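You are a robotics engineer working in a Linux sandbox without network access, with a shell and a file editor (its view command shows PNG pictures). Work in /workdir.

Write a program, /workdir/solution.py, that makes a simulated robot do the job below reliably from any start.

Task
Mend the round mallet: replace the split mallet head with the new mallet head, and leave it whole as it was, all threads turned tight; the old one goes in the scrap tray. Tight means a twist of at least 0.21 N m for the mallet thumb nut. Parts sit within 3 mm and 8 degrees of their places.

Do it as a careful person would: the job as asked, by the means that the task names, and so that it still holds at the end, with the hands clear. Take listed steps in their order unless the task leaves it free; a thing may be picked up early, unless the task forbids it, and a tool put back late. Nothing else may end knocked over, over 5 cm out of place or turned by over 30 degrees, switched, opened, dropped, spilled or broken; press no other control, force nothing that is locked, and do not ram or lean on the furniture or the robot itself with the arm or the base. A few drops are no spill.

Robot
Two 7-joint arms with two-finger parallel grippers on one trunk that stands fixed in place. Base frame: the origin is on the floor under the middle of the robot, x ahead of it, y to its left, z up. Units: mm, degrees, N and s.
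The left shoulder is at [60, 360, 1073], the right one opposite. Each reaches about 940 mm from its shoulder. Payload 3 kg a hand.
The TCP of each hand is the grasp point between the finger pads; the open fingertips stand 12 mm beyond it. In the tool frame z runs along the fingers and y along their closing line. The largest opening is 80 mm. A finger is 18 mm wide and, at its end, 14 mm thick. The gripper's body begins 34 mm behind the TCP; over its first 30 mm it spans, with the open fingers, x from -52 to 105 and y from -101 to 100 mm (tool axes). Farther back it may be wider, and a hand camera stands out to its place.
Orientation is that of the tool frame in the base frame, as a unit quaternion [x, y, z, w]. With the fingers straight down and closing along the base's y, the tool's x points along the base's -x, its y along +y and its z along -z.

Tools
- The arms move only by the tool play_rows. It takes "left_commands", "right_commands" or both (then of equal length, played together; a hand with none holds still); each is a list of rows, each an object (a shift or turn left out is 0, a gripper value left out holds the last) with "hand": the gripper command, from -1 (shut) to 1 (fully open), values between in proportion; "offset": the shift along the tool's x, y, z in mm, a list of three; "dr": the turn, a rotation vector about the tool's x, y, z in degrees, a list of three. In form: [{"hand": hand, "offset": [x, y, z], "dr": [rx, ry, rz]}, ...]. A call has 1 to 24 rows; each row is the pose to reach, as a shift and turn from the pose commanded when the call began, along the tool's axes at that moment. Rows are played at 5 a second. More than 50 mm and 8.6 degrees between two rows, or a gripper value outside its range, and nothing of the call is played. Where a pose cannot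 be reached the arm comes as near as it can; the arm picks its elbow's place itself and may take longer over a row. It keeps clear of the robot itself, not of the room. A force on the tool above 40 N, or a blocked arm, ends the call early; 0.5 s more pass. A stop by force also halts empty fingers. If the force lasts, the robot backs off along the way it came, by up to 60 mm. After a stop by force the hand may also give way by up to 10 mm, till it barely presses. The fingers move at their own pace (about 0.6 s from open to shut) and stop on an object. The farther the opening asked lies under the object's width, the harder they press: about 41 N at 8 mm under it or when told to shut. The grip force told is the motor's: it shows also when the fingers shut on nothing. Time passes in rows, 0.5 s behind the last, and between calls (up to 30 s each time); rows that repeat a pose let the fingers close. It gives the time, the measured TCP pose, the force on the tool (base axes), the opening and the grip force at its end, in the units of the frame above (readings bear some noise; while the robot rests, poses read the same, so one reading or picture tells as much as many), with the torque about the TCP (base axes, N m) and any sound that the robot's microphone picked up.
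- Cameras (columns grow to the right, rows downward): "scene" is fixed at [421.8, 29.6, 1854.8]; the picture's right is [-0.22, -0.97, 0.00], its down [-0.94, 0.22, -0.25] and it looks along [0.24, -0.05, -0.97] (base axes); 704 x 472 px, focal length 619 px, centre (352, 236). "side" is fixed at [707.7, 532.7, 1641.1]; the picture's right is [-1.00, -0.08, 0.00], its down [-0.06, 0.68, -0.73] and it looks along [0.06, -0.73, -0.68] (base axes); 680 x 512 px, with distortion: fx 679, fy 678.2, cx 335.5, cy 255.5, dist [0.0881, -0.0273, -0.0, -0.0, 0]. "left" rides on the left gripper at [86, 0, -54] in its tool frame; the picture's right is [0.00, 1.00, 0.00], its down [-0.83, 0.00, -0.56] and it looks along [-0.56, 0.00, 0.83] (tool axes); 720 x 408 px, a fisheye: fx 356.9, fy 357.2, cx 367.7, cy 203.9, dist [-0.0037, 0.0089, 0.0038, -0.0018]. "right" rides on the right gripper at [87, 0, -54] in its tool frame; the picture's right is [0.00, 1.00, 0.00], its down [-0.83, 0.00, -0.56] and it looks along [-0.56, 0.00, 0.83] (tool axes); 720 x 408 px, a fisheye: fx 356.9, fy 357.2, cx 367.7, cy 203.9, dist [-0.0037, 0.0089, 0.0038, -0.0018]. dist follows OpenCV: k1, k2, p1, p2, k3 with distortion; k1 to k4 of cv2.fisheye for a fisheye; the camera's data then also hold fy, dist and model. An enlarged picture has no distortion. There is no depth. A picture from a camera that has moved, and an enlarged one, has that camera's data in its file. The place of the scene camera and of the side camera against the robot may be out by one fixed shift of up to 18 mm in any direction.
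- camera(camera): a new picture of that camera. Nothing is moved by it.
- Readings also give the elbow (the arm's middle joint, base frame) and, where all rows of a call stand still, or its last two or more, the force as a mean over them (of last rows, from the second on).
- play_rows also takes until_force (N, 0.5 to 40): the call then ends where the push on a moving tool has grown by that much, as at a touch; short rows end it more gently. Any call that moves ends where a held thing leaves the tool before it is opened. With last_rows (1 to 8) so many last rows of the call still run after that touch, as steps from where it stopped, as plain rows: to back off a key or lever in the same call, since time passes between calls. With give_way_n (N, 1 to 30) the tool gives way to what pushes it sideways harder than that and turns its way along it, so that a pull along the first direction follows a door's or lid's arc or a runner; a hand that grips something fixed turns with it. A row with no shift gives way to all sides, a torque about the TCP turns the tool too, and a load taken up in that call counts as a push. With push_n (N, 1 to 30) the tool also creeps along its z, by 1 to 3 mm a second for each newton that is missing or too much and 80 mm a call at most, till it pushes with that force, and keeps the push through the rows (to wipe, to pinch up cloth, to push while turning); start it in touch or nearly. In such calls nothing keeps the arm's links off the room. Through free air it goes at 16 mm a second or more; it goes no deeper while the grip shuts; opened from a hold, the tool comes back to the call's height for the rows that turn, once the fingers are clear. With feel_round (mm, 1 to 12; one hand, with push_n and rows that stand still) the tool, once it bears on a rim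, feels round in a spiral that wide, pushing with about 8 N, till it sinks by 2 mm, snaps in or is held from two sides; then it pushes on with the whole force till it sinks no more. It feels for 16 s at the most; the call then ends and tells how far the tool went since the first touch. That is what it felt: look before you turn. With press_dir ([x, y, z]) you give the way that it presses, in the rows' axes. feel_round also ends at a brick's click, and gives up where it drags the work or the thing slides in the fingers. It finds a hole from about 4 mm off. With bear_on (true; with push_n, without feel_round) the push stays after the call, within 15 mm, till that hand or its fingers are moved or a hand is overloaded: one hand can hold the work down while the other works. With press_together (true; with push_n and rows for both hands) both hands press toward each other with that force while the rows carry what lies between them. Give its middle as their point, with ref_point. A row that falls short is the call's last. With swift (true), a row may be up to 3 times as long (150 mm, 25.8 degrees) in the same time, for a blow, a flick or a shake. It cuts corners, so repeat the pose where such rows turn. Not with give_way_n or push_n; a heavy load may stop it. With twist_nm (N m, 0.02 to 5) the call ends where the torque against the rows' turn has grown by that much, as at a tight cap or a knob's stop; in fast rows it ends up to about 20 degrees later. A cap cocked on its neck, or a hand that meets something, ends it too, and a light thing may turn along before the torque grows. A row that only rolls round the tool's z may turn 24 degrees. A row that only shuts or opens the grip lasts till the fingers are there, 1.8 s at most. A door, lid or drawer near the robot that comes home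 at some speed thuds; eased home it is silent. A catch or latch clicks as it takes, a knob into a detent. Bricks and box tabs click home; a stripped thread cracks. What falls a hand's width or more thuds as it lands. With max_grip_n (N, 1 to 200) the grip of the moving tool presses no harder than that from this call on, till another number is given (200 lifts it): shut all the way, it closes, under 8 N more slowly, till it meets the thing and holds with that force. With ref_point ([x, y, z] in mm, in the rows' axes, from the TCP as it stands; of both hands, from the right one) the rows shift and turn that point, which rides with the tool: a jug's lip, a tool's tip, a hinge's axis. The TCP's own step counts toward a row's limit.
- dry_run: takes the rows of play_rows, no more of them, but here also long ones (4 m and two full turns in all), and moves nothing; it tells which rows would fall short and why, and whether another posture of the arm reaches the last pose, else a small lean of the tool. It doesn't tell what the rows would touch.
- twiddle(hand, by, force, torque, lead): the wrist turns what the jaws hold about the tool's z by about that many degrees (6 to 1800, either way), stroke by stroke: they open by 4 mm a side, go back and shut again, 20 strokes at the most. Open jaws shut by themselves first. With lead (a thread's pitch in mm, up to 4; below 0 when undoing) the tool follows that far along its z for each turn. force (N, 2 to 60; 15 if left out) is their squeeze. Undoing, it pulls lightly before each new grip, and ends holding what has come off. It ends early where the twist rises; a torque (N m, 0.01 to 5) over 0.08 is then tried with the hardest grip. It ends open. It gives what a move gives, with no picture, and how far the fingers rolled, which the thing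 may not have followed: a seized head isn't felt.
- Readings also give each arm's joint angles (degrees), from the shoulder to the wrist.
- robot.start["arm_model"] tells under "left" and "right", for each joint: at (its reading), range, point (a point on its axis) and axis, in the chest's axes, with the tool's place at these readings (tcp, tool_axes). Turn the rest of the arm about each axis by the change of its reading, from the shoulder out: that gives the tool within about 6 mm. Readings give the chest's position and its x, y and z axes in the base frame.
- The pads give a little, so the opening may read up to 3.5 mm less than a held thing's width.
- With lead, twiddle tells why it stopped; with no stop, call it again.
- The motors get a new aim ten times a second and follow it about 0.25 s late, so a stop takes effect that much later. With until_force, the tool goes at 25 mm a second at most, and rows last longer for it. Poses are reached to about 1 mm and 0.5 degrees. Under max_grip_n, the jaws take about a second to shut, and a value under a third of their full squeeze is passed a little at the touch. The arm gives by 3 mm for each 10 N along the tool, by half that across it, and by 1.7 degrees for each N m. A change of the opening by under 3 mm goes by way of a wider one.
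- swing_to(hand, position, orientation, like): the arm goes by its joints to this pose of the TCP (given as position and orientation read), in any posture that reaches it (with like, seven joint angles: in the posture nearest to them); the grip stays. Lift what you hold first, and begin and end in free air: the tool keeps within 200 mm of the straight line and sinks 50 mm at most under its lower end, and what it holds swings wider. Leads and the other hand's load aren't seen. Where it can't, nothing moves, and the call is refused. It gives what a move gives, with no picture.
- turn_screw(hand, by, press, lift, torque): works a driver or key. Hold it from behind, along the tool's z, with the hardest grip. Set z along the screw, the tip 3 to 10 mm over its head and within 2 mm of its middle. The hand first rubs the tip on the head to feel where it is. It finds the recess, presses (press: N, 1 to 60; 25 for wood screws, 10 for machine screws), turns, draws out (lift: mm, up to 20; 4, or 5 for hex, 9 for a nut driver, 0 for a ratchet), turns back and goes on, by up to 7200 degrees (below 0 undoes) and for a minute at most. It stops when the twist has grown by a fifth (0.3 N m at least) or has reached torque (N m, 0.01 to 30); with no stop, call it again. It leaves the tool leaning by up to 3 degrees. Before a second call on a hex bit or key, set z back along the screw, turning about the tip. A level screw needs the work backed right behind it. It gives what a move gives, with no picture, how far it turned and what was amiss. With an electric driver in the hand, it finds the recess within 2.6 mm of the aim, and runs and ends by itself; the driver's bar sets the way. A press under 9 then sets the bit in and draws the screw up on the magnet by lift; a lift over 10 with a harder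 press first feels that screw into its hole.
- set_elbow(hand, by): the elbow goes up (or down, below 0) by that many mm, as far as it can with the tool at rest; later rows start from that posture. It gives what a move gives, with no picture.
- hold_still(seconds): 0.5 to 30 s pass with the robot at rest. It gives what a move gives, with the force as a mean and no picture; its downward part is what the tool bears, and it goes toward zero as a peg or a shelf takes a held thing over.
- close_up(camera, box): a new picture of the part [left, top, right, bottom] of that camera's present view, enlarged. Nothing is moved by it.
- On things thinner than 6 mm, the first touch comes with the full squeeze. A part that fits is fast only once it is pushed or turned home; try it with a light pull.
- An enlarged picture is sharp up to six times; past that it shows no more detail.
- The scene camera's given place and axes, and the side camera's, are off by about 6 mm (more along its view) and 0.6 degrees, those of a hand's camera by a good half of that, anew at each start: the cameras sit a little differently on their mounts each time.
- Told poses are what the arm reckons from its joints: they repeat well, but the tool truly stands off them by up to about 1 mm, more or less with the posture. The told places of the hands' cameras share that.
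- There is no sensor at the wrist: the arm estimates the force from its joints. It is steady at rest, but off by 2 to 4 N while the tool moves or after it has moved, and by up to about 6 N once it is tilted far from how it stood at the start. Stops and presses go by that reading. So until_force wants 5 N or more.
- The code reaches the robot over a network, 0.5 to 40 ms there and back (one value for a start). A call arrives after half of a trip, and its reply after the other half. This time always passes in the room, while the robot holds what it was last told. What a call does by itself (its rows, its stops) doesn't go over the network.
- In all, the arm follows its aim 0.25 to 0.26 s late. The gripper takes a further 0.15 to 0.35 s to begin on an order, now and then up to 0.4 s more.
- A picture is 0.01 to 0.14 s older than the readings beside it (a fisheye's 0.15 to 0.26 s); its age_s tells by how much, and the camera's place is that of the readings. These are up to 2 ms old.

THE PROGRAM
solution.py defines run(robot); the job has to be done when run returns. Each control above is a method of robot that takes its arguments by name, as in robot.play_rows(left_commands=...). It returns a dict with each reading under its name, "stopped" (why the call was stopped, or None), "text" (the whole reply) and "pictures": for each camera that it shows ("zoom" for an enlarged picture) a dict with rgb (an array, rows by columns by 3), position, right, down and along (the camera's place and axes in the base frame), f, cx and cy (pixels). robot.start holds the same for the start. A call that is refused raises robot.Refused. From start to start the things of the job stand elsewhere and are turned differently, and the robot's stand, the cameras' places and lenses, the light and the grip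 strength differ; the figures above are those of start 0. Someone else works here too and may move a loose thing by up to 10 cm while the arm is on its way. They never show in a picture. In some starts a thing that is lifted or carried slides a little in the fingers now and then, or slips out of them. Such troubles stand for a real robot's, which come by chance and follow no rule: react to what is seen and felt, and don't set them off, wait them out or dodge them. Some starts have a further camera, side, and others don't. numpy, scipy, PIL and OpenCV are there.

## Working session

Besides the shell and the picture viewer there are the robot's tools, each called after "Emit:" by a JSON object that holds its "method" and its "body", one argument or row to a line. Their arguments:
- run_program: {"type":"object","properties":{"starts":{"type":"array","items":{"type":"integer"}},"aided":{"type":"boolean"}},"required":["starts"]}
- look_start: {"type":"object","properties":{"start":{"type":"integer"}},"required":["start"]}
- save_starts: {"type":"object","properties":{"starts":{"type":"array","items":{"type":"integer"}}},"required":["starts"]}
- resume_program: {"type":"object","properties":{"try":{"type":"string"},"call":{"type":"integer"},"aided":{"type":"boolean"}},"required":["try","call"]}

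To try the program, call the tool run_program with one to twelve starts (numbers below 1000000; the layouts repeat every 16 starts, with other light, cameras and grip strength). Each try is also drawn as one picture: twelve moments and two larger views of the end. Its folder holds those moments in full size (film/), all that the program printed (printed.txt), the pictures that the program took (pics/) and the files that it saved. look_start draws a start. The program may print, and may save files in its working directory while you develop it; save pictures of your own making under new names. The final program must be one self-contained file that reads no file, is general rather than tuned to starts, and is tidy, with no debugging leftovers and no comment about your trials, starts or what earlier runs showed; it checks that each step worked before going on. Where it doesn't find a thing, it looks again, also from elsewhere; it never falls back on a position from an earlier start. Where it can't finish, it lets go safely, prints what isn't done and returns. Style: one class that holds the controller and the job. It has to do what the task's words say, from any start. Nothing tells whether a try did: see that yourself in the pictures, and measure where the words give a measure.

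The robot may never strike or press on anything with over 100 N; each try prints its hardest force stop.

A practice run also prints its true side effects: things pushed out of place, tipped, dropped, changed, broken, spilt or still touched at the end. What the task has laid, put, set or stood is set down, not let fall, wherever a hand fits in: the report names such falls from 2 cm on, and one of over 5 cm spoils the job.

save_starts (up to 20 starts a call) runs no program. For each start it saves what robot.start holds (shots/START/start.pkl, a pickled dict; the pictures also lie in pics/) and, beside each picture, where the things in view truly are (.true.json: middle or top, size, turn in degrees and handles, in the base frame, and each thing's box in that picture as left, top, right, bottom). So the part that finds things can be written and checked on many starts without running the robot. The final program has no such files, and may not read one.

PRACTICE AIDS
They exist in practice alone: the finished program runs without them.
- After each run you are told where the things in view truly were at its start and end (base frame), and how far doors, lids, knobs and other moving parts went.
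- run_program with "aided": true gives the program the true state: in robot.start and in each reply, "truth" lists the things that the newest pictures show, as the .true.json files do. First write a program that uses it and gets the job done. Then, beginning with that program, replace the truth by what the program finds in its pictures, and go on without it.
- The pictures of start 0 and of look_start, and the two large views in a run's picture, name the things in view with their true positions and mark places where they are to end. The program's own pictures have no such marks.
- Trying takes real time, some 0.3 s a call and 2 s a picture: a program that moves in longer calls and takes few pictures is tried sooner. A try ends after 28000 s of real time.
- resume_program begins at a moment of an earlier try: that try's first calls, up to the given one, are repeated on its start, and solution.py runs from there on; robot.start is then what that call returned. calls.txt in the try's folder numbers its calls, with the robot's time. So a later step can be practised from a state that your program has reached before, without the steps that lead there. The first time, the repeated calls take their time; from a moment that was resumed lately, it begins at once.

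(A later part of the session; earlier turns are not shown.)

```bash
cd /workdir; mkdir -p dev; cat > dev/mont.py <<'E'
import pickle,numpy as np,cv2
S=[pickle.load(open(f'shots/{s}/start.pkl','rb')) for s in range(16)]
for cam in ['scene','side','left','right']:
  for h in range(2):
    ims=[]
    for s in range(8*h,8*h+8):
        im=S[s]['pictures'][cam]['rgb'][:,:,::-1].copy()
        im=cv2.resize(im,(660,int(660*im.shape[0]/im.shape[1])),interpolation=cv2.INTER_AREA)
        cv2.putText(im,str(s),(10,30),0,1,(0,255,0),2)
        ims.append(im)
    ims.append(np.zeros_like(ims[0]))
    H=max(i.shape[0] for i in ims)
    ims=[np.pad(i,((0,H-i.shape[0]),(0,0),(0,0))) for i in ims]
    cv2.imwrite(f'dev/m_{cam}{h}.png',np.vstack([np.hstack(ims[i*3:i*3+3]) for i in range(3)]))
for s in range(16):
    d=S[s]
    print(s,d['left_position'],d['right_position'],d['chest position'],d['left_orientation'],d['right_orientation'])
    for c,p in d['pictures'].items(): print('    ',c,p['position'],p['along'],p['f'],p['rgb'].shape,p.get('model'),p.get('dist'))
E
python3 dev/mont.py | head -60
```

```text
0 [558.0, 219.2, 1327.7] [580.6, -292.5, 1313.2] [0.0, 0.0, 1072.9] [0.0, 1.0, 0.0, 0.0] [0.0, 1.0, 0.0, 0.0]
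     scene [ 421.8   29.6 1854.8] [ 0.239  -0.0547 -0.9695] 618.8 (472, 704, 3) None None
     right [ 494.7 -292.4 1366.8] [ 0.5626  0.0013 -0.8266] 356.9 (408, 720, 3) fisheye [-0.0037  0.0089  0.0038 -0.0018]
     left [ 471.4  218.7 1382. ] [ 0.5616  0.001  -0.8275] 356.9 (408, 720, 3) fisheye [-0.0037  0.0089  0.0038 -0.0018]
     side [ 707.7  532.7 1641.1] [ 0.0597 -0.7316 -0.6792] 679.0 (512, 680, 3) radial [ 0.0881 -0.0273 -0.     -0.      0.    ]
1 [635.0, 218.9, 1226.3] [496.6, -245.4, 1227.2] [0.0, -0.1, 1073.0] [-0.001, 1.0, 0.0, 0.0] [0.001, 1.0, 0.0, 0.0]
     scene [ 509.4  103.4 1912.8] [ 0.1882 -0.2115 -0.9591] 637.3 (472, 704, 3) None None
     right [ 409.7 -245.2 1280.7] [ 5.621e-01  3.000e-04 -8.271e-01] 356.9 (408, 720, 3) fisheye [-0.0037  0.0089  0.0038 -0.0018]
     left [ 548.8  218.9 1280.3] [ 0.563   0.0009 -0.8265] 356.9 (408, 720, 3) fisheye [-0.0037  0.0089  0.0038 -0.0018]
     side [ 772.   589.  1685.2] [-0.0707 -0.7272 -0.6827] 679.0 (512, 680, 3) radial [ 0.0881 -0.0273 -0.     -0.      0.    ]
2 [554.5, 140.3, 1326.5] [483.3, -360.5, 1237.7] [-0.1, 0.0, 1073.0] [0.0, 1.0, 0.0, 0.0] [0.0, 1.0, 0.0, 0.0]
     scene [ 514.6 -152.8 1890.7] [ 0.1286  0.0204 -0.9915] 515.0 (472, 704, 3) None None
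     right [ 396.9 -361.3 1291.4] [ 0.5619 -0.0011 -0.8273] 356.9 (408, 720, 3) fisheye [-0.0037  0.0089  0.0038 -0.0018]
     left [ 467.   140.6 1380.8] [ 0.5629 -0.0015 -0.8265] 356.9 (408, 720, 3) fisheye [-0.0037  0.0089  0.0038 -0.0018]
     side [ 446.2 -744.6 1552.1] [ 0.235   0.7723 -0.5902] 646.8 (512, 680, 3) radial [ 0.0881 -0.0273 -0.     -0.      0.    ]
3 [624.5, 234.1, 1237.8] [478.3, -231.5, 1319.2] [0.1, -0.1, 1072.7] [0.0, 1.0, 0.0, 0.0] [0.0, 1.0, 0.0, 0.001]
     scene [ 348.7   49.6 1865.7] [ 0.2822 -0.085  -0.9556] 633.6 (472, 704, 3) None None
     right [ 391.5 -231.  1372.4] [ 5.631e-01 -3.000e-04 -8.264e-01] 356.9 (408, 720, 3) fisheye [-0.0037  0.0089  0.0038 -0.0018]
     left [ 538.4  233.6 1292.2] [ 0.5623 -0.0011 -0.827 ] 356.9 (408, 720, 3) fisheye [-0.0037  0.0089  0.0038 -0.0018]
     side [ 611.  -735.9 1989.4] [ 0.0538  0.6041 -0.7951] 679.0 (512, 680, 3) radial [ 0.0881 -0.0273 -0.     -0.      0.    ]
4 [548.1, 165.3, 1320.2] [567.5, -405.7, 1262.3] [-0.1, -0.1, 1073.1] [0.0, 1.0, 0.0, 0.0] [0.0, 1.0, 0.0, 0.0]
     scene [ 324.1 -145.3 1851.9] [ 0.2888  0.0158 -0.9573] 611.5 (472, 704, 3) None None
     right [ 480.2 -405.7 1315.9] [ 5.629e-01  6.000e-04 -8.264e-01] 356.9 (408, 720, 3) fisheye [-0.0037  0.0089  0.0038 -0.0018]
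     left [ 461.9  165.7 1374.6] [ 0.5631 -0.     -0.8263] 356.9 (408, 720, 3) fisheye [-0.0037  0.0089  0.0038 -0.0018]
     side [  441.2 -1047.9  1763.6] [ 0.1265  0.7809 -0.6117] 679.0 (512, 680, 3) radial [ 0.0881 -0.0273 -0.     -0.      0.    ]
5 [567.6, 221.3, 1284.4] [486.1, -260.0, 1225.7] [0.0, 0.1, 1072.9] [0.0, 1.0, 0.0, 0.0] [0.0, 1.0, 0.0, 0.001]
     scene [ 402.4  -41.3 1867.4] [ 0.2141  0.1066 -0.971 ] 632.5 (472, 704, 3) None None
     right [ 399.  -260.2 1279.2] [ 5.634e-01  5.000e-04 -8.262e-01] 356.9 (408, 720, 3) fisheye [-0.0037  0.0089  0.0038 -0.0018]
     left [ 480.9  221.7 1338.5] [ 5.626e-01  7.000e-04 -8.267e-01] 356.9 (408, 720, 3) fisheye [-0.0037  0.0089  0.0038 -0.0018]
     side [ 596.1  671.4 1492.7] [-0.012  -0.8403 -0.542 ] 668.4 (512, 680, 3) radial [ 0.0881 -0.0273 -0.     -0.      0.    ]
6 [473.7, 106.2, 1283.3] [480.5, -336.3, 1289.6] [0.0, -0.0, 1072.8] [0.0, 1.0, 0.0, -0.001] [0.0, 1.0, 0.0, 0.001]
     scene [ 496.9  -14.4 1885.4] [ 0.1767 -0.0794 -0.981 ] 576.8 (472, 704, 3) None None
     right [ 394.4 -335.9 1343.1] [ 0.5629  0.0011 -0.8265] 356.9 (408, 720, 3) fisheye [-0.0037  0.0089  0.0038 -0.0018]
     left [ 387.3  105.8 1338.1] [ 0.5614  0.0014 -0.8275] 356.9 (408, 720, 3) fisheye [-0.0037  0.0089  0.0038 -0.0018]
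     side [ 521.9  563.2 1520.6] [ 0.1604 -0.8414 -0.516 ] 655.4 (512, 680, 3) radial [ 0.0881 -0.0273 -0.     -0.      0.    ]
7 [448.3, 186.2, 1287.1] [553.6, -219.1, 1304.0] [0.1, -0.2, 1073.0] [-0.001, 1.0, 0.0, -0.001] [0.0, 1.0, 0.0, 0.0]
     scene [ 280.5  -39.7 1852. ] [ 0.3505  0.021  -0.9363] 629.2 (472, 704, 3) None None
     right [ 467.1 -219.7 1357.4] [ 5.619e-01 -8.000e-04 -8.271e-01] 356.9 (408, 720, 3) fisheye [-0.0037  0.0089  0.0038 -0.0018]
     left [ 361.2  186.4 1341.5] [ 0.5613 -0.     -0.8276] 356.9 (408, 720, 3) fisheye [-0.0037  0.0089  0.0038 -0.0018]
     side [ 158.5 -578.1 1499.1] [ 0.5354  0.6972 -0.4767] 679.0 (512, 680, 3) radial [ 0.0881 -0.0273 -0.     -0.      0.    ]
8 [604.3, 231.7, 1250.5] [551.5, -281.7, 1309.5] [-0.1, 0.3, 1073.0] [0.0, 1.0, 0.0, 0.0] [0.0, 1.0, 0.0, 0.0]
     scene [ 365.  -182.9 2206. ] [ 0.2398  0.1034 -0.9653] 648.4 (472, 704, 3) None None
     right [ 464.3 -281.2 1363.1] [ 0.5621 -0.0011 -0.827 ] 356.9 (408, 720, 3) fisheye [-0.0037  0.0089  0.0038 -0.0018]
     left [ 518.4  231.9 1305. ] [ 0.5622 -0.0012 -0.8271] 356.9 (408, 720, 3) fisheye [-0.0037  0.0089  0.0038 -0.0018]
     side [ 200.3 -475.3 1596.6] [ 0.6473  0.4676 -0.602 ] 679.0 (512, 680, 3) radial [ 0.0881 -0.0273 -0.     -0.      0.    ]
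9 [459.2, 237.3, 1312.6] [574.2, -256.9, 1264.8] [-0.0, 0.1, 1073.1] [0.0, 1.0, 0.0, 0.0] [0.0, 1.0, 0.0, -0.001]
     scene [ 295.    33.4 1828.7] [ 0.3163 -0.023  -0.9484] 648.4 (472, 704, 3) None None
     right [ 487.5 -257.4 1318.4] [ 0.5608  0.0023 -0.828 ] 356.9 (408, 720, 3) fisheye [-0.0037  0.0089  0.0038 -0.0018]
     left [ 371.9  237.7 1367.2] [ 0.5619  0.0023 -0.8271] 356.9 (408, 720, 3) fisheye [-0.0037  0.0089  0.0038 -0.0018]
     side [ -49.3  707.2 1717.5] [ 0.6041 -0.5977 -0.5271] 679.0 (512, 680, 3) radial [ 0.0881 -0.0273 -0.     -0.      0.    ]
10 [651.8, 246.8, 1220.2] [591.8, -183.7, 1294.3] [-0.0, -0.1, 1073.3] [0.0, 1.0, 0.0, 0.0] [0.0, 1.0, 0.0, 0.0]
     scene [ 274.6  -85.7 2196.4] [ 0.2743  0.0482 -0.9604] 648.4 (472, 704, 3) None None
     right [ 505.5 -183.7 1347.6] [ 0.5628 -0.0016 -0.8266] 356.9 (408, 720, 3) fisheye [-0.0037  0.0089  0.0038 -0.0018]
     left [ 564.7  247.1 1274.4] [ 0.5626 -0.002  -0.8268] 356.9 (408, 720, 3) fisheye [-0.0037  0.0089  0.0038 -0.0018]
     side [ 321.8  821.3 1890.3] [ 0.2216 -0.6742 -0.7045] 679.0 (512, 680, 3) radial [ 0.0881 -0.0273 -0.     -0.      0.    ]
11 [583.0, 273.6, 1237.4] [572.0, -256.7, 1301.1] [0.0, -0.0, 1073.0] [0.0, 1.0, 0.0, 0.0] [0.001, 1.0, -0.001, -0.001]
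     scene [ 457.6  -95.5 1863.8] [ 0.1965  0.0783 -0.9774] 626.8 (472, 704, 3) None None
     right [ 485.3 -257.4 1354.6] [ 0.5606 -0.0016 -0.828 ] 356.9 (408, 720, 3) fisheye [-0.0037  0.0089  0.0038 -0.0018]
     left [ 496.3  274.  1291.6] [ 0.562   0.0011 -0.8272] 356.9 (408, 720, 3) fisheye [-0.0037  0.0089  0.0038 -0.0018]
     side [ 416.5 -654.6 1476.6] [ 0.2565  0.8162 -0.5177] 679.0 (512, 680, 3) radial [ 0.0881 -0.0273 -0.     -0.      0.    ]Exception ignored on flushing sys.stdout:
BrokenPipeError: [Errno 32] Broken pipe
```

View /workdir/dev/m_scene0.png

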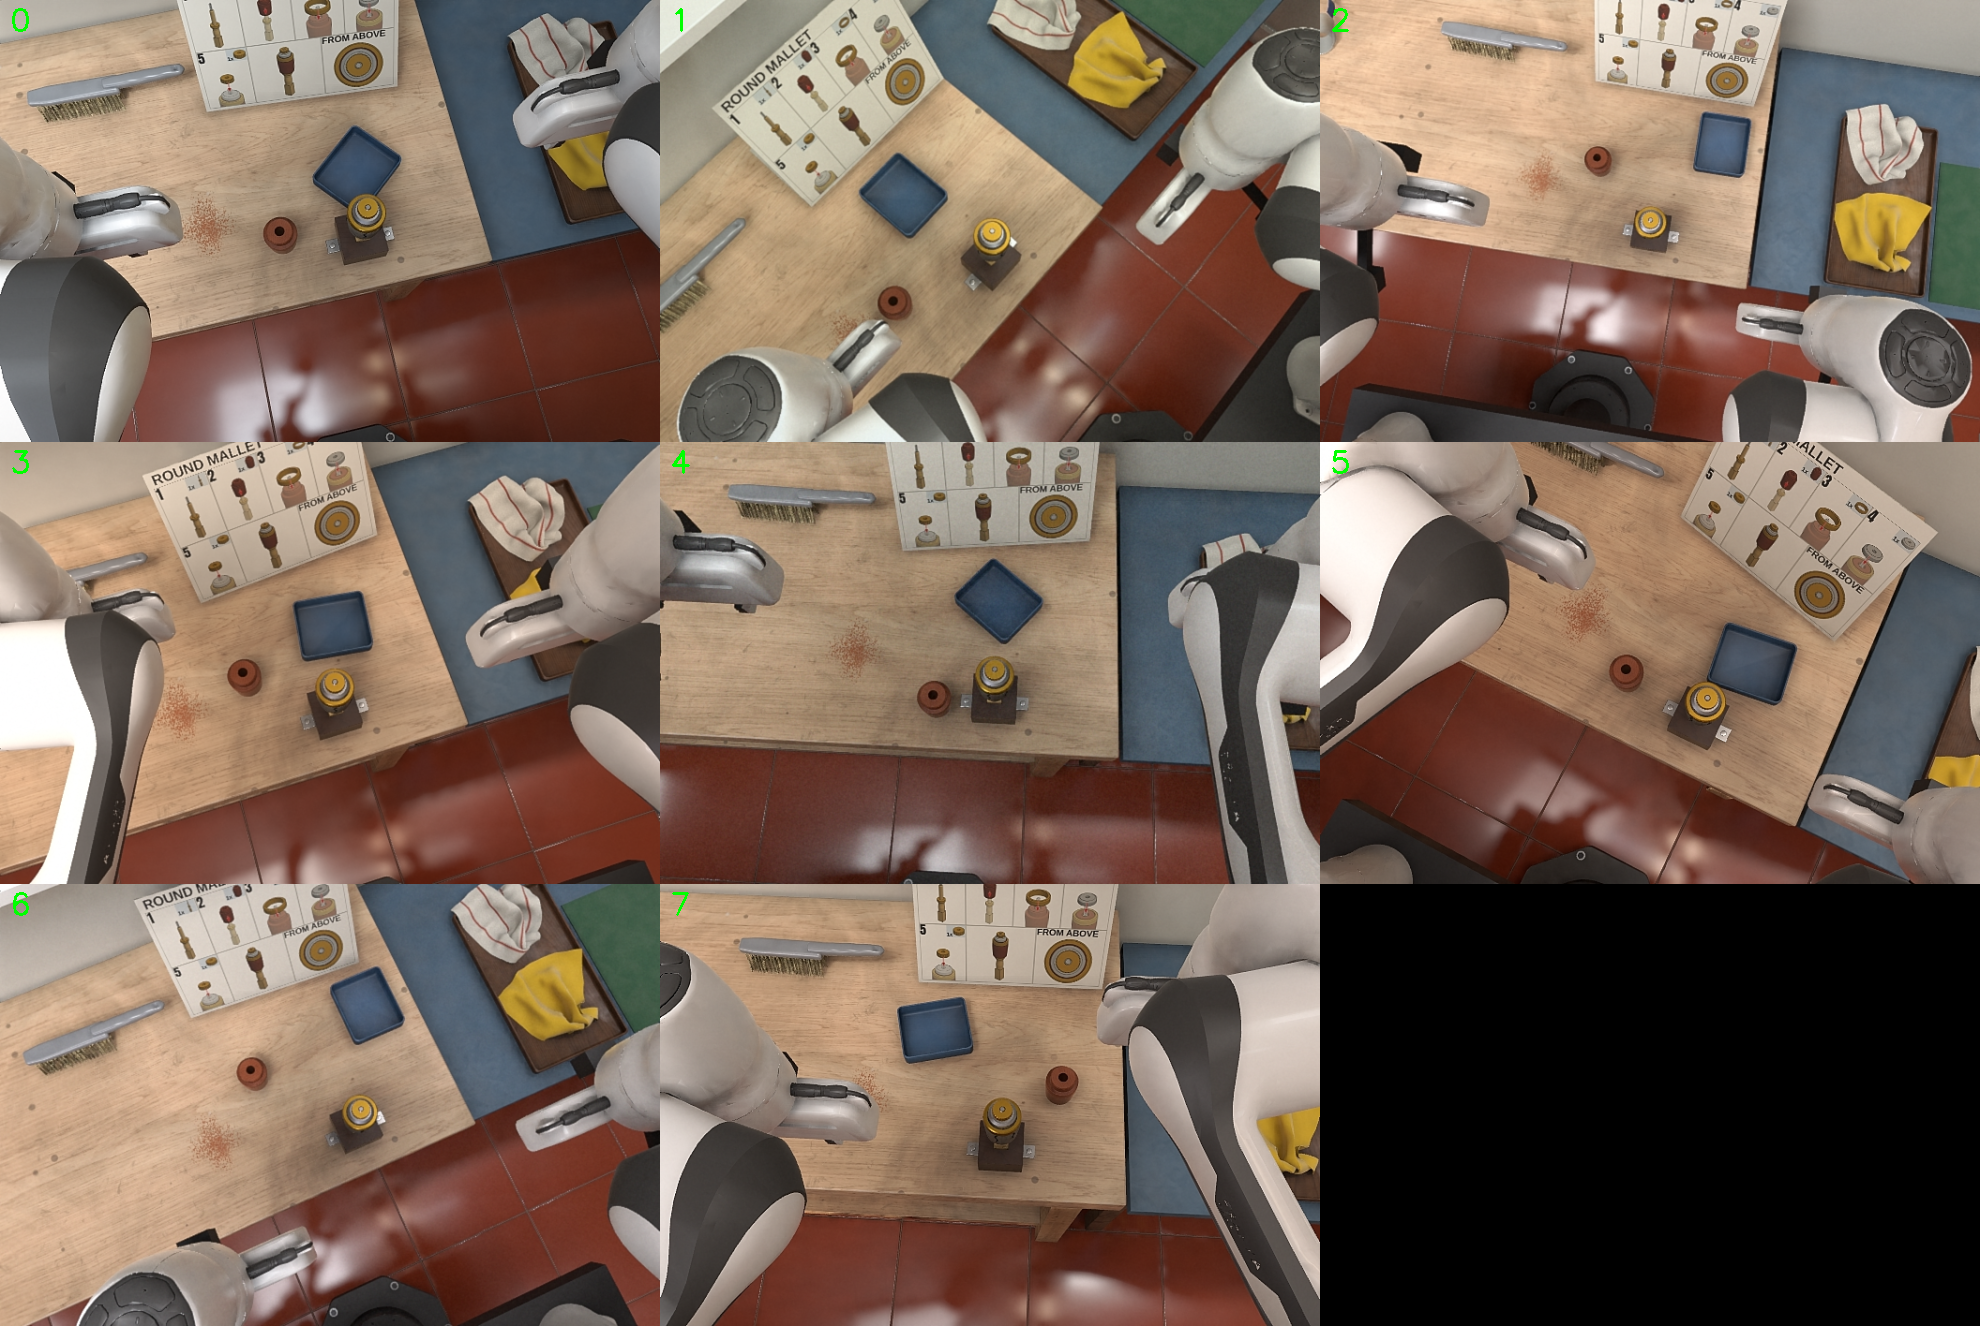

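View /workdir/dev/m_scene1.png

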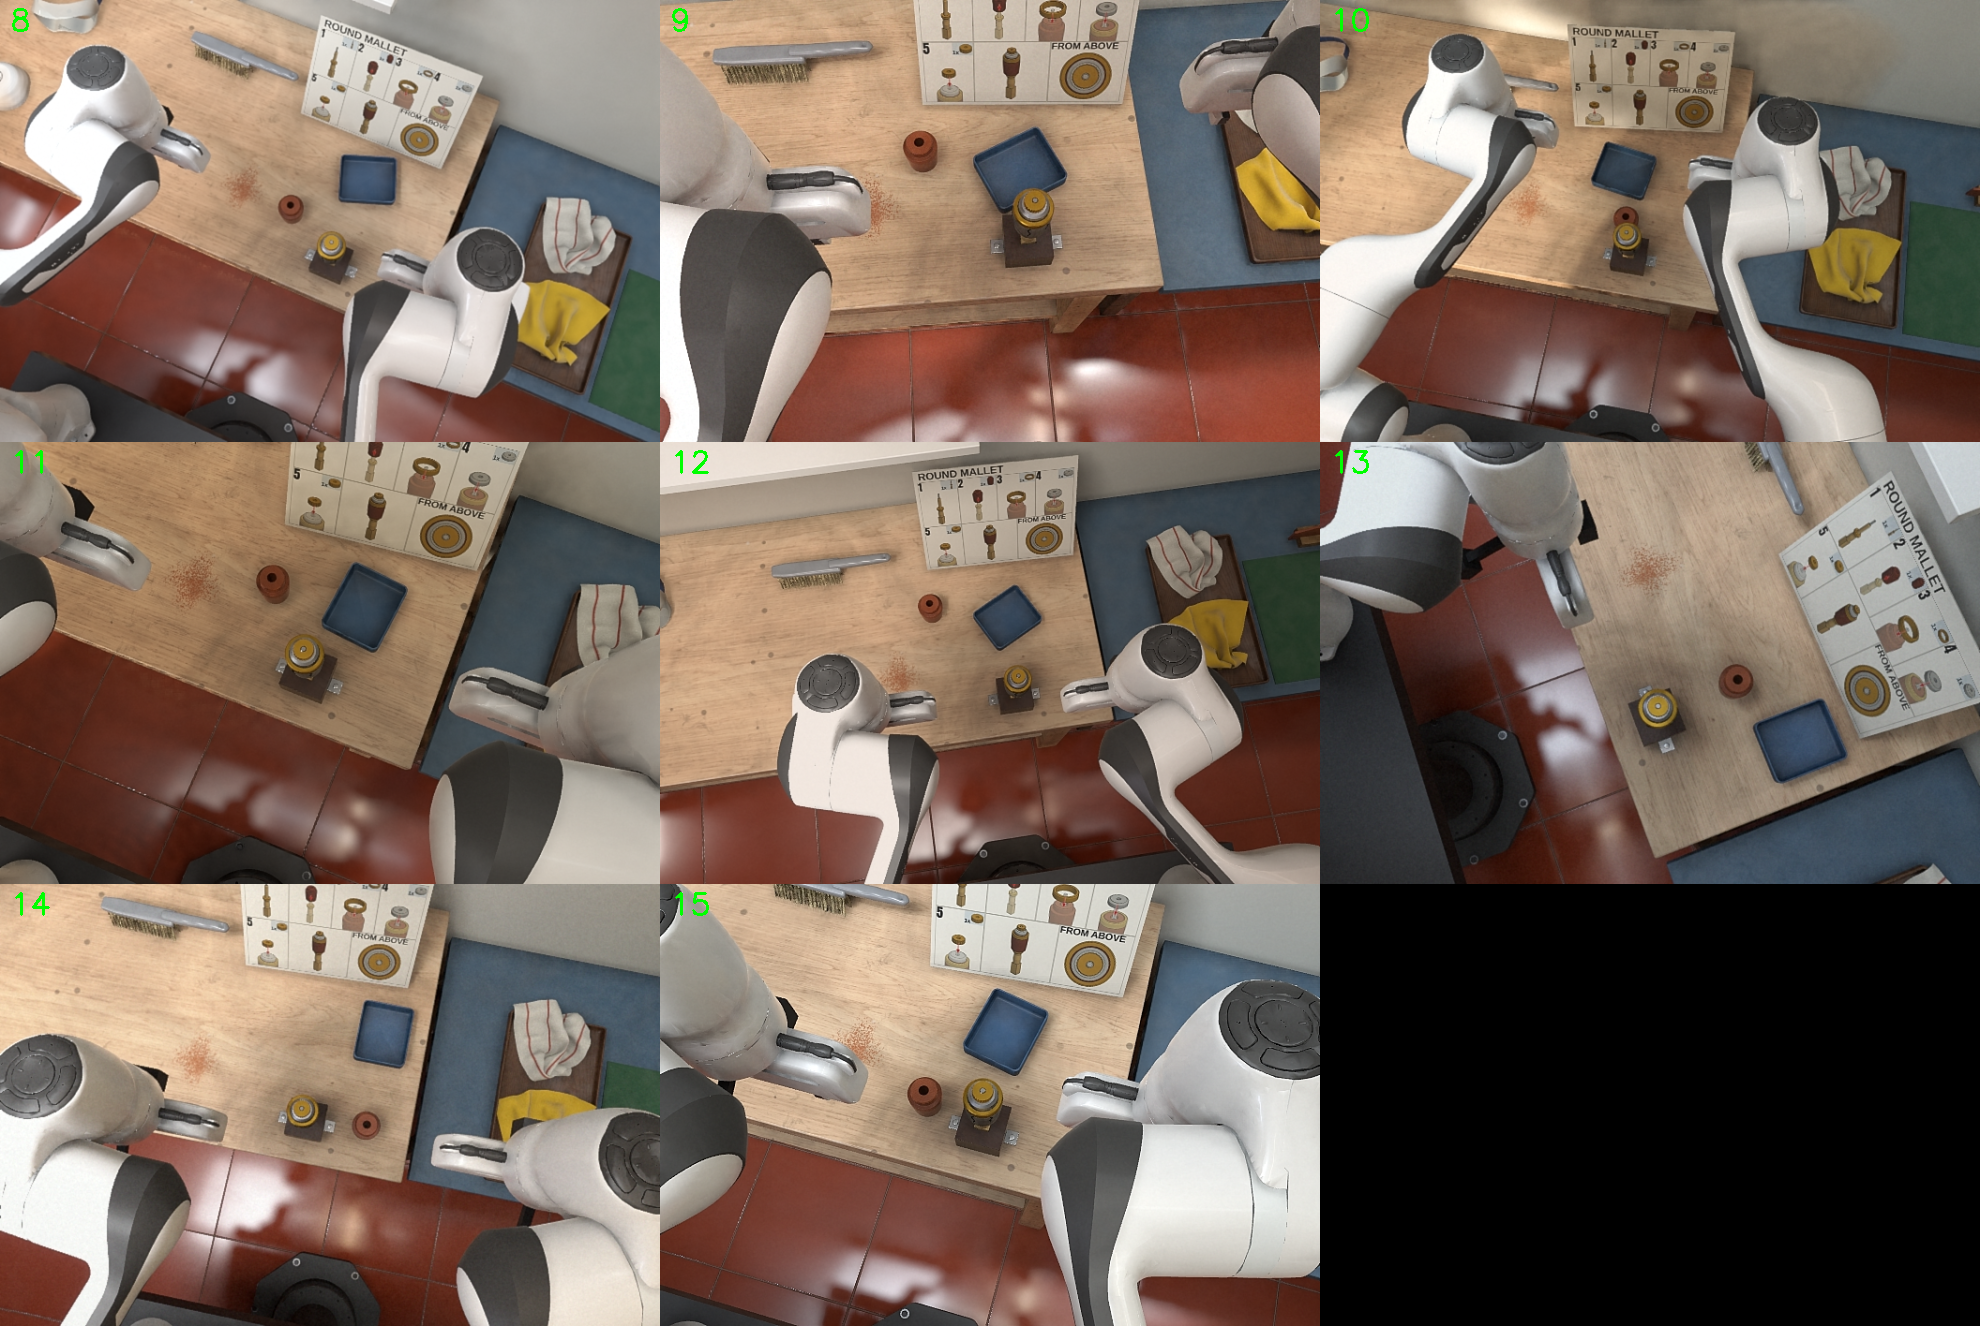

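```bash
cd /workdir; cat > dev/base.py <<'E'
import numpy as np, cv2, pickle
from scipy.spatial.transform import Rotation as Rot

DOWN = Rot.from_quat([0, 1, 0, 0]).as_matrix()
def down(yaw=0.0, pitch=0.0):
    return Rot.from_euler('z', yaw, degrees=True).as_matrix() @ DOWN @ Rot.from_euler('y', pitch, degrees=True).as_matrix()

class B:
    def __init__(s, robot):
        s.r = robot; s.last = robot.start; s.n = 0
    def take(s, rep):
        if 'left_position' in rep: s.last = rep
        return rep
    def pose(s, h):
        return np.array(s.last[h + '_position'], float), Rot.from_quat(s.last[h + '_orientation']).as_matrix()
    def move(s, h, p=None, R=None, grip=None, step=40, turn=8, hold=0, **kw):
        while True:
            p0, R0 = s.pose(h)
            p1 = p0 if p is None else np.array(p, float)
            R1 = R0 if R is None else R
            d = R0.T @ (p1 - p0); w = Rot.from_matrix(R0.T @ R1).as_rotvec(degrees=True)
            n = max(1, int(np.ceil(max(np.linalg.norm(d) / step, np.linalg.norm(w) / turn))))
            rows = [dict(offset=(d * k / n).tolist(), dr=(w * k / n).tolist()) for k in range(1, min(n, 24) + 1)]
            rows += [dict(rows[-1])] * min(hold, 24 - len(rows))
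            if grip is not None:
                for r in rows: r['hand'] = grip / 40 - 1
            rep = s.take(s.r.play_rows(**{h + '_commands': rows}, **kw))
            if rep['stopped']: print('STOP', rep['stopped'])
            if n <= 24 or rep['stopped']: return rep
    def grip(s, h, w, **kw):
        return s.take(s.r.play_rows(**{h + '_commands': [dict(hand=w / 40 - 1)]}, **kw))
    def show(s, tag, h):
        l = s.last
        print(tag, l['time_s'], l[h + '_position'], l[h + '_orientation'], 'F', l[h + '_force'], 'T', l[h + '_torque'], 'w', l[h + '_gripper_width'], l[h + '_finger_force'], 'q', l[h + '_joint angles'], l['stopped'])
    def save(s, name, rep):
        pickle.dump({k: v for k, v in rep.items()}, open(name + '.pkl', 'wb'))
E
cat > dev/x1.py <<'E'
def run(robot):
    b = B(robot)
    print(robot.start.keys()); print(robot.start.get('truth'))
    print([a for a in dir(robot) if not a.startswith('_')])
    r = robot.close_up(camera='side', box=[20,170,260,510]); print(r['text']); print({k:{a:(x if a!='rgb' else x.shape) for a,x in v.items()} for k,v in r['pictures'].items()})
    r = robot.close_up(camera='side', box=[370,250,510,420])
    r = b.move('right', [760,-80,1200], down(0)); print(r['text'], r['pictures'].keys()); b.show('a','right')
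    r = robot.camera(camera='right')
    r = b.move('right', [800,-60,1200], down(0, 0)); b.show('a','right')
    r = robot.close_up(camera='right', box=[200,100,520,408])
    r = b.move('right', [615,-80,1110], down(0)); b.show('a','right')
    r = robot.camera(camera='right')
    r = robot.close_up(camera='right', box=[270,80,470,280]);print(r['text']); print({k:{a:(x if a!='rgb' else x.shape) for a,x in v.items()} for k,v in r['pictures'].items()})
    r = b.move('right', [615,-80,1080], down(0)); b.show('a','right')
    r = robot.camera(camera='right')
E
cat dev/base.py dev/x1.py > solution.py
```

```text
(no output)
```

Emit:
{"method": "run_program", "body": {
  "starts": [0],
  "aided": true
}}

```text
start 0: the program ran to its end; ended at 6 s after 11 calls; force stops 0; side effects: none; picture: runs/002_start0/film.png
truly, at the start (base frame, mm): new mallet head middle [644.0, 53.0, 886.0], turned 139.0 degrees; brass hoop middle [615.0, -80.0, 1031.0], turned -90.0 degrees; crown washer middle [615.0, -80.0, 1044.0], turned -90.0 degrees; mallet thumb nut middle [615.0, -80.0, 1057.0], turned -90.0 degrees; split mallet head middle [615.0, -80.0, 1002.0], turned -90.0 degrees; mallet scrap top [738.0, -103.0, 854.0], turned -140.0 degrees; mallet handle middle [615.0, -80.0, 961.0], turned -90.0 degrees
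truly, at the end (base frame, mm): new mallet head middle [644.0, 53.0, 886.0], turned 139.0 degrees; brass hoop middle [615.0, -80.0, 1031.0], turned -90.0 degrees; crown washer middle [615.0, -80.0, 1044.0], turned -90.0 degrees; mallet thumb nut middle [615.0, -80.0, 1057.0], turned -90.0 degrees; split mallet head middle [615.0, -80.0, 1002.0], turned -90.0 degrees; mallet scrap top [738.0, -103.0, 854.0], turned -140.0 degrees; mallet handle middle [615.0, -80.0, 961.0], turned -90.0 degrees; scrap tray middle [738.0, -103.0, 865.0], turned -140.0 degrees; leaflet middle [987.0, -45.0, 965.0], turned -94.0 degrees
 -90.0, 'tilt': 0, 'foot_top_z': [966.0, 1038.0]}, {'name': 'mallet scrap', 'top': [738.0, -103.0, 854.0], 'size': [104.0, 124.0], 'yaw': -140.0}, {'name': 'mallet handle', 'centre': [615.0, -80.0, 961.0], 'size': [36.0, 36.0, 207.0], 'yaw': -90.0, 'tilt': 0, 'foot_top_z': [858.0, 1065.0]}]
['Refused', 'start']
1.52 times; it has an f, cx and cy of its own
{'zoom': {'position': array([ 707.7,  532.7, 1641.1]), 'right': array([-0.9967, -0.0814,  0.    ]), 'down': array([-0.0553,  0.6769, -0.734 ]), 'along': array([ 0.0597, -0.7316, -0.6792]), 'f': 1034.0, 'cx': 518.5, 'cy': 129.9, 'age_s': 0.109, 'rgb': (513, 680, 3)}}
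time_s: 2.4
left_position: [558.1, 219.4, 1327.7]
left_orientation: [0.0, 1.0, 0.0, 0.0]
left_force: [1.4, 0.2, -0.3]
left_torque: [0.16, 0.29, 0.19]
left_gripper_width: 80.1
left_finger_force: 0.1
left_joint angles: [8.8, -3.5, 6.6, 84.5, 0.4, 99.0, 15.5]
left_elbow: [121.0, 341.0, 1393.2]
right_position: [732.5, -111.7, 1216.8]
right_orientation: [0.0, 1.0, 0.001, 0.001]
right_force: [-1.1, -0.3, -0.4]
right_torque: [-0.01, -0.15, -0.05]
right_gripper_width: 80.1
right_finger_force: 0.0
right_joint angles: [18.0, 46.8, 7.4, 25.8, -5.6, 107.4, 21.4]
right_elbow: [328.9, -260.8, 1229.8]
right hand out of reach, approached as far as the arm can: row 7 (row 7: the arm is stretched; short by 9.0 mm and 0.0 degrees)
right joints allow a turn about the tool's z of: [100.0, -230.0]
chest position: [0.1, 0.1, 1072.9]
chest axes: [[1.0, 0.0001, -0.0001], [-0.0001, 1.0, -0.0001], [0.0001, 0.0001, 1.0]] dict_keys([])
a 2.4 [732.5, -111.7, 1216.8] [0.0, 1.0, 0.001, 0.001] F [-1.1, -0.3, -0.4] T [-0.01, -0.15, -0.05] w 80.1 0.0 q [18.0, 46.8, 7.4, 25.8, -5.6, 107.4, 21.4] None
a 3.1 [732.2, -112.0, 1216.4] [0.0, 1.0, 0.0, 0.0] F [-0.7, -0.4, 0.1] T [-0.01, 0.03, -0.05] w 80.1 0.1 q [18.0, 46.7, 7.4, 26.1, -5.6, 107.3, 21.4] None
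a 5.1 [614.5, -80.0, 1109.8] [0.0, 1.0, 0.0, 0.001] F [0.9, -1.2, -0.2] T [0.38, 0.02, -0.02] w 80.1 0.2 q [21.7, 11.4, 5.6, 98.0, -1.2, 70.5, 27.6] None
3.36 times; it has an f, cx and cy of its own
{'zoom': {'position': array([ 528.5,  -79.9, 1163.2]), 'right': array([-9.e-04,  1.e+00,  1.e-04]), 'down': array([8.260e-01, 7.000e-04, 5.637e-01]), 'along': array([ 5.637e-01,  6.000e-04, -8.260e-01]), 'f': 1198.2, 'cx': 351.0, 'cy': 449.8, 'age_s': 0.184, 'rgb': (720, 720, 3)}}
a 5.9 [615.7, -80.1, 1080.8] [0.0, 1.0, 0.0, 0.0] F [-1.0, -0.1, -0.7] T [0.05, -0.03, -0.05] w 80.1 0.0 q [21.5, 12.5, 5.7, 100.8, -1.3, 66.7, 27.6] None
```

```bash
cd /workdir; ls -R runs/002_start0; cat runs/002_start0/calls.txt
```

```text
runs/002_start0:
calls.txt
film
film.png
pics
printed.txt
solution.py

runs/002_start0/film:
00_0s.png
01_0s.png
02_0s.png
03_5s.png
04_5s.png
05_5s.png
06_5s.png
07_5s.png
08_5s.png
09_6s.png
10_6s.png
11_6s.png

runs/002_start0/pics:
000_left.json
000_left.png
000_right.json
000_right.png
000_scene.json
000_scene.png
000_side.json
000_side.png
001_zoom.json
001_zoom.png
002_zoom.json
002_zoom.png
004_right.json
004_right.png
006_zoom.json
006_zoom.png
009_right.json
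009_right.png
010_zoom.json
010_zoom.png
012_right.json
012_right.png
1 0.1 s close_up
2 0.1 s close_up
3 2.4 s play_rows
4 2.4 s camera
5 3.1 s play_rows
6 3.1 s close_up
7 5.1 s play_rows
8 5.1 s camera
9 5.2 s close_up
10 5.9 s play_rows
11 5.9 s camera
```

View /workdir/runs/002_start0/pics/002_zoom.png

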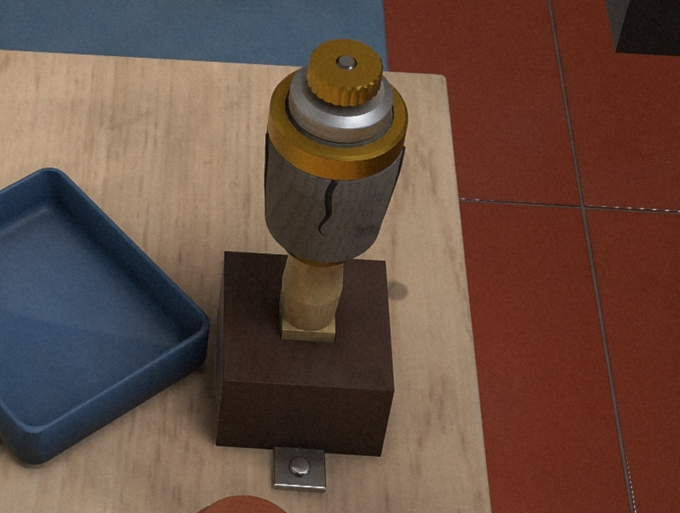

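View /workdir/runs/002_start0/pics/006_zoom.png

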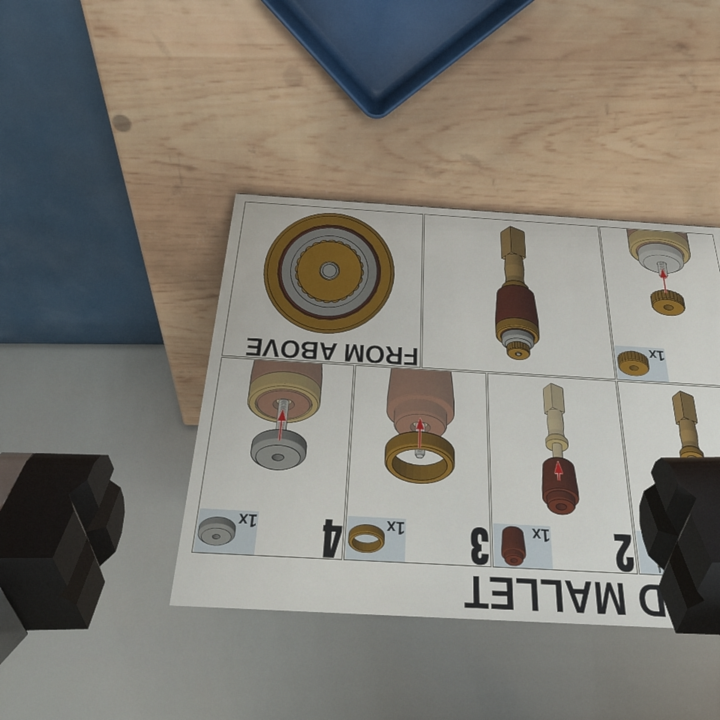

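View /workdir/runs/002_start0/pics/010_zoom.png

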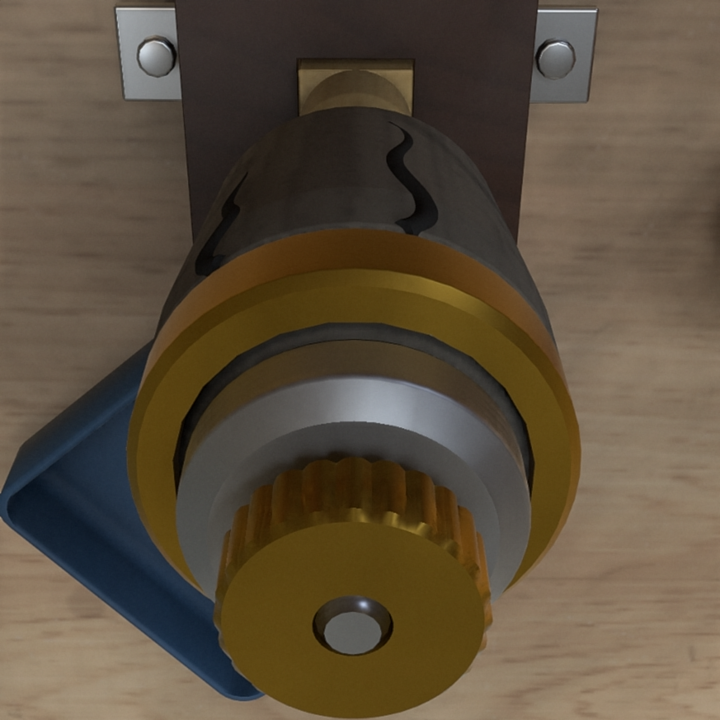

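View /workdir/runs/002_start0/pics/012_right.png

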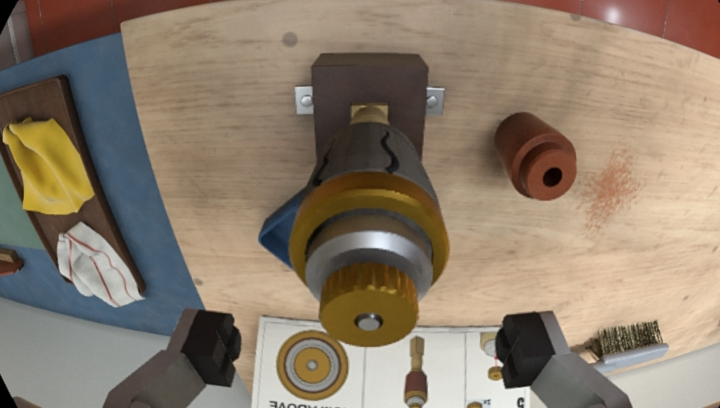

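```bash
cd /workdir; cat >> dev/base.py <<'E'
    def go(s, h, p=None, R=None, tol=0.25, **kw):
        rep = s.move(h, p, R, hold=1, **kw)
        for i in range(3):
            if rep['stopped'] or np.linalg.norm(s.pose(h)[0] - p) < tol: break
            rep = s.move(h, p, R, hold=1)
        return rep
    def truth(s, *names):
        rep = s.r.camera(camera='side')
        for t in rep.get('truth', []):
            if any(n in t['name'] for n in names): print('   TRUE', t['name'], t.get('centre'), t.get('yaw'), t.get('tilt'), t.get('foot_top_z'))
        return rep
    def short(s, rep):
        print('   TEXT', ' | '.join(l for l in rep['text'].split('\n') if not l.startswith(('left_', 'right_', 'chest', 'time_s'))), {k: v for k, v in rep.items() if not k.startswith(('left_', 'right_', 'chest', 'time_s', 'text', 'truth', 'pictures'))})
E
cat > dev/x2.py <<'E'
def run(robot):
    b = B(robot); h='right'
    b.go(h, [615,-80,1110], down(0), grip=46); b.show('a',h)
    b.go(h, [615,-80,1064], down(0)); b.show('a',h)
    robot.close_up(camera='right', box=[240,200,500,408])
    r=b.grip(h, 0); b.show('shut',h); b.short(r)
    robot.close_up(camera='right', box=[240,200,500,408])
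    r=robot.close_up(camera='side', box=[380,220,490,330])
    b.truth('nut','handle')
    # turn by hand, read the torque
    for k in range(4):
        r=b.take(robot.play_rows(right_commands=[dict(dr=[0,0,-5])]*3)); b.show('turn',h); b.short(r); b.truth('nut')
    for k in range(5):
        r=b.take(robot.twiddle(hand=h, by=-360, force=30, lead=-1.5)); b.show('tw',h); b.short(r); b.truth('nut','handle')
        r=robot.close_up(camera='side', box=[380,220,490,330])
E
cat dev/base.py dev/x2.py > solution.py
```

```text
(no output)
```

Emit:
{"method": "run_program", "body": {
  "starts": [0],
  "aided": true
}}

```text
start 0: the program ran to its end; ended at 182 s after 33 calls; force stops 0; side effects: none; picture: runs/003_start0/film.png
truly, at the start (base frame, mm): new mallet head middle [644.0, 53.0, 886.0], turned 139.0 degrees; brass hoop middle [615.0, -80.0, 1031.0], turned -90.0 degrees; crown washer middle [615.0, -80.0, 1044.0], turned -90.0 degrees; mallet thumb nut middle [615.0, -80.0, 1057.0], turned -90.0 degrees; split mallet head middle [615.0, -80.0, 1002.0], turned -90.0 degrees; mallet scrap top [738.0, -103.0, 854.0], turned -140.0 degrees; mallet handle middle [615.0, -80.0, 961.0], turned -90.0 degrees
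truly, at the end (base frame, mm): new mallet head middle [644.0, 53.0, 886.0], turned 139.0 degrees; brass hoop middle [615.0, -80.0, 1031.0], turned -88.0 degrees; crown washer middle [615.0, -80.0, 1044.0], turned -88.0 degrees; mallet thumb nut middle [615.0, -80.0, 1063.0], turned -80.0 degrees; split mallet head middle [615.0, -80.0, 1002.0], turned -88.0 degrees; mallet scrap top [738.0, -103.0, 854.0], turned -140.0 degrees; mallet handle middle [615.0, -80.0, 961.0], turned -88.0 degrees; scrap tray middle [738.0, -103.0, 865.0], turned -140.0 degrees; leaflet middle [987.0, -45.0, 965.0], turned -94.0 degrees
llet thumb nut [615.0, -80.0, 1057.0] -75.0 0 [1050.0, 1064.0]
turn 12.6 [614.9, -80.2, 1063.9] [-0.17, 0.985, 0.0, 0.001] F [-0.1, -0.4, 0.1] T [0.16, 0.02, -0.15] w 28.9 41.1 q [13.6, 13.3, 14.3, 102.6, -3.6, 64.4, 9.6] None
   TEXT right joints allow a turn about the tool's z of: [110.0, -220.0] {'stopped': None, "right joints allow a turn about the tool's z of": [110.0, -220.0]}
   TRUE mallet thumb nut [615.0, -80.0, 1057.0] -70.0 0 [1050.0, 1064.0]
tw 38.5 [614.7, -80.2, 1065.4] [0.985, 0.172, 0.0, -0.002] F [0.2, -0.5, 0.2] T [0.09, 0.02, -0.04] w 45.0 0.1 q [-1.4, 14.9, 30.9, 102.4, -8.1, 65.0, -167.7] None
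   TEXT fingers rolled: -360.0 | strokes: 3 {'stopped': None, 'fingers rolled': -360.0, 'strokes': 3}
   TRUE mallet thumb nut [615.0, -80.0, 1058.0] -80.0 0 [1051.0, 1065.0]
   TRUE mallet handle [615.0, -80.0, 961.0] -88.0 0 [858.0, 1065.0]
tw 74.2 [615.6, -80.0, 1066.5] [0.985, 0.174, 0.0, 0.003] F [-0.3, -0.3, 0.9] T [-0.01, 0.11, 0.07] w 45.0 0.1 q [-0.7, 14.9, 30.3, 102.0, -8.5, 65.4, -167.6] None
   TEXT fingers rolled: -360.0 | strokes: 3 {'stopped': None, 'fingers rolled': -360.0, 'strokes': 3}
   TRUE mallet thumb nut [615.0, -80.0, 1059.0] -80.0 0 [1052.0, 1066.0]
   TRUE mallet handle [615.0, -80.0, 961.0] -88.0 0 [858.0, 1065.0]
tw 109.9 [614.8, -79.9, 1068.0] [0.984, 0.175, 0.001, 0.002] F [-0.1, 0.2, -0.1] T [0.03, -0.11, -0.15] w 45.0 0.1 q [-0.1, 14.5, 29.6, 102.2, -8.0, 65.2, -168.1] None
   TEXT fingers rolled: -360.0 | strokes: 3 {'stopped': None, 'fingers rolled': -360.0, 'strokes': 3}
   TRUE mallet thumb nut [615.0, -80.0, 1061.0] -80.0 0 [1054.0, 1068.0]
   TRUE mallet handle [615.0, -80.0, 961.0] -88.0 0 [858.0, 1065.0]
tw 145.9 [614.6, -79.6, 1069.5] [0.985, 0.175, 0.001, -0.002] F [-0.5, 1.1, -0.5] T [-0.03, -0.01, 0.01] w 45.0 0.1 q [0.1, 14.3, 29.2, 102.2, -7.4, 65.1, -168.5] None
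   TEXT fingers rolled: -360.0 | strokes: 3 {'stopped': None, 'fingers rolled': -360.0, 'strokes': 3}
   TRUE mallet thumb nut [615.0, -80.0, 1062.0] -80.0 0 [1055.0, 1069.0]
   TRUE mallet handle [615.0, -80.0, 961.0] -89.0 0 [858.0, 1065.0]
tw 182.1 [614.1, -81.0, 1070.5] [0.984, 0.176, 0.001, 0.0] F [-0.2, 0.8, 0.3] T [0.02, 0.01, 0.04] w 45.0 0.1 q [0.3, 14.1, 29.0, 102.2, -7.5, 65.5, -168.7] None
   TEXT fingers rolled: -360.0 | strokes: 3 {'stopped': None, 'fingers rolled': -360.0, 'strokes': 3}
   TRUE mallet thumb nut [615.0, -80.0, 1063.0] -80.0 0 [1056.0, 1070.0]
   TRUE mallet handle [615.0, -80.0, 961.0] -88.0 0 [858.0, 1065.0]
```

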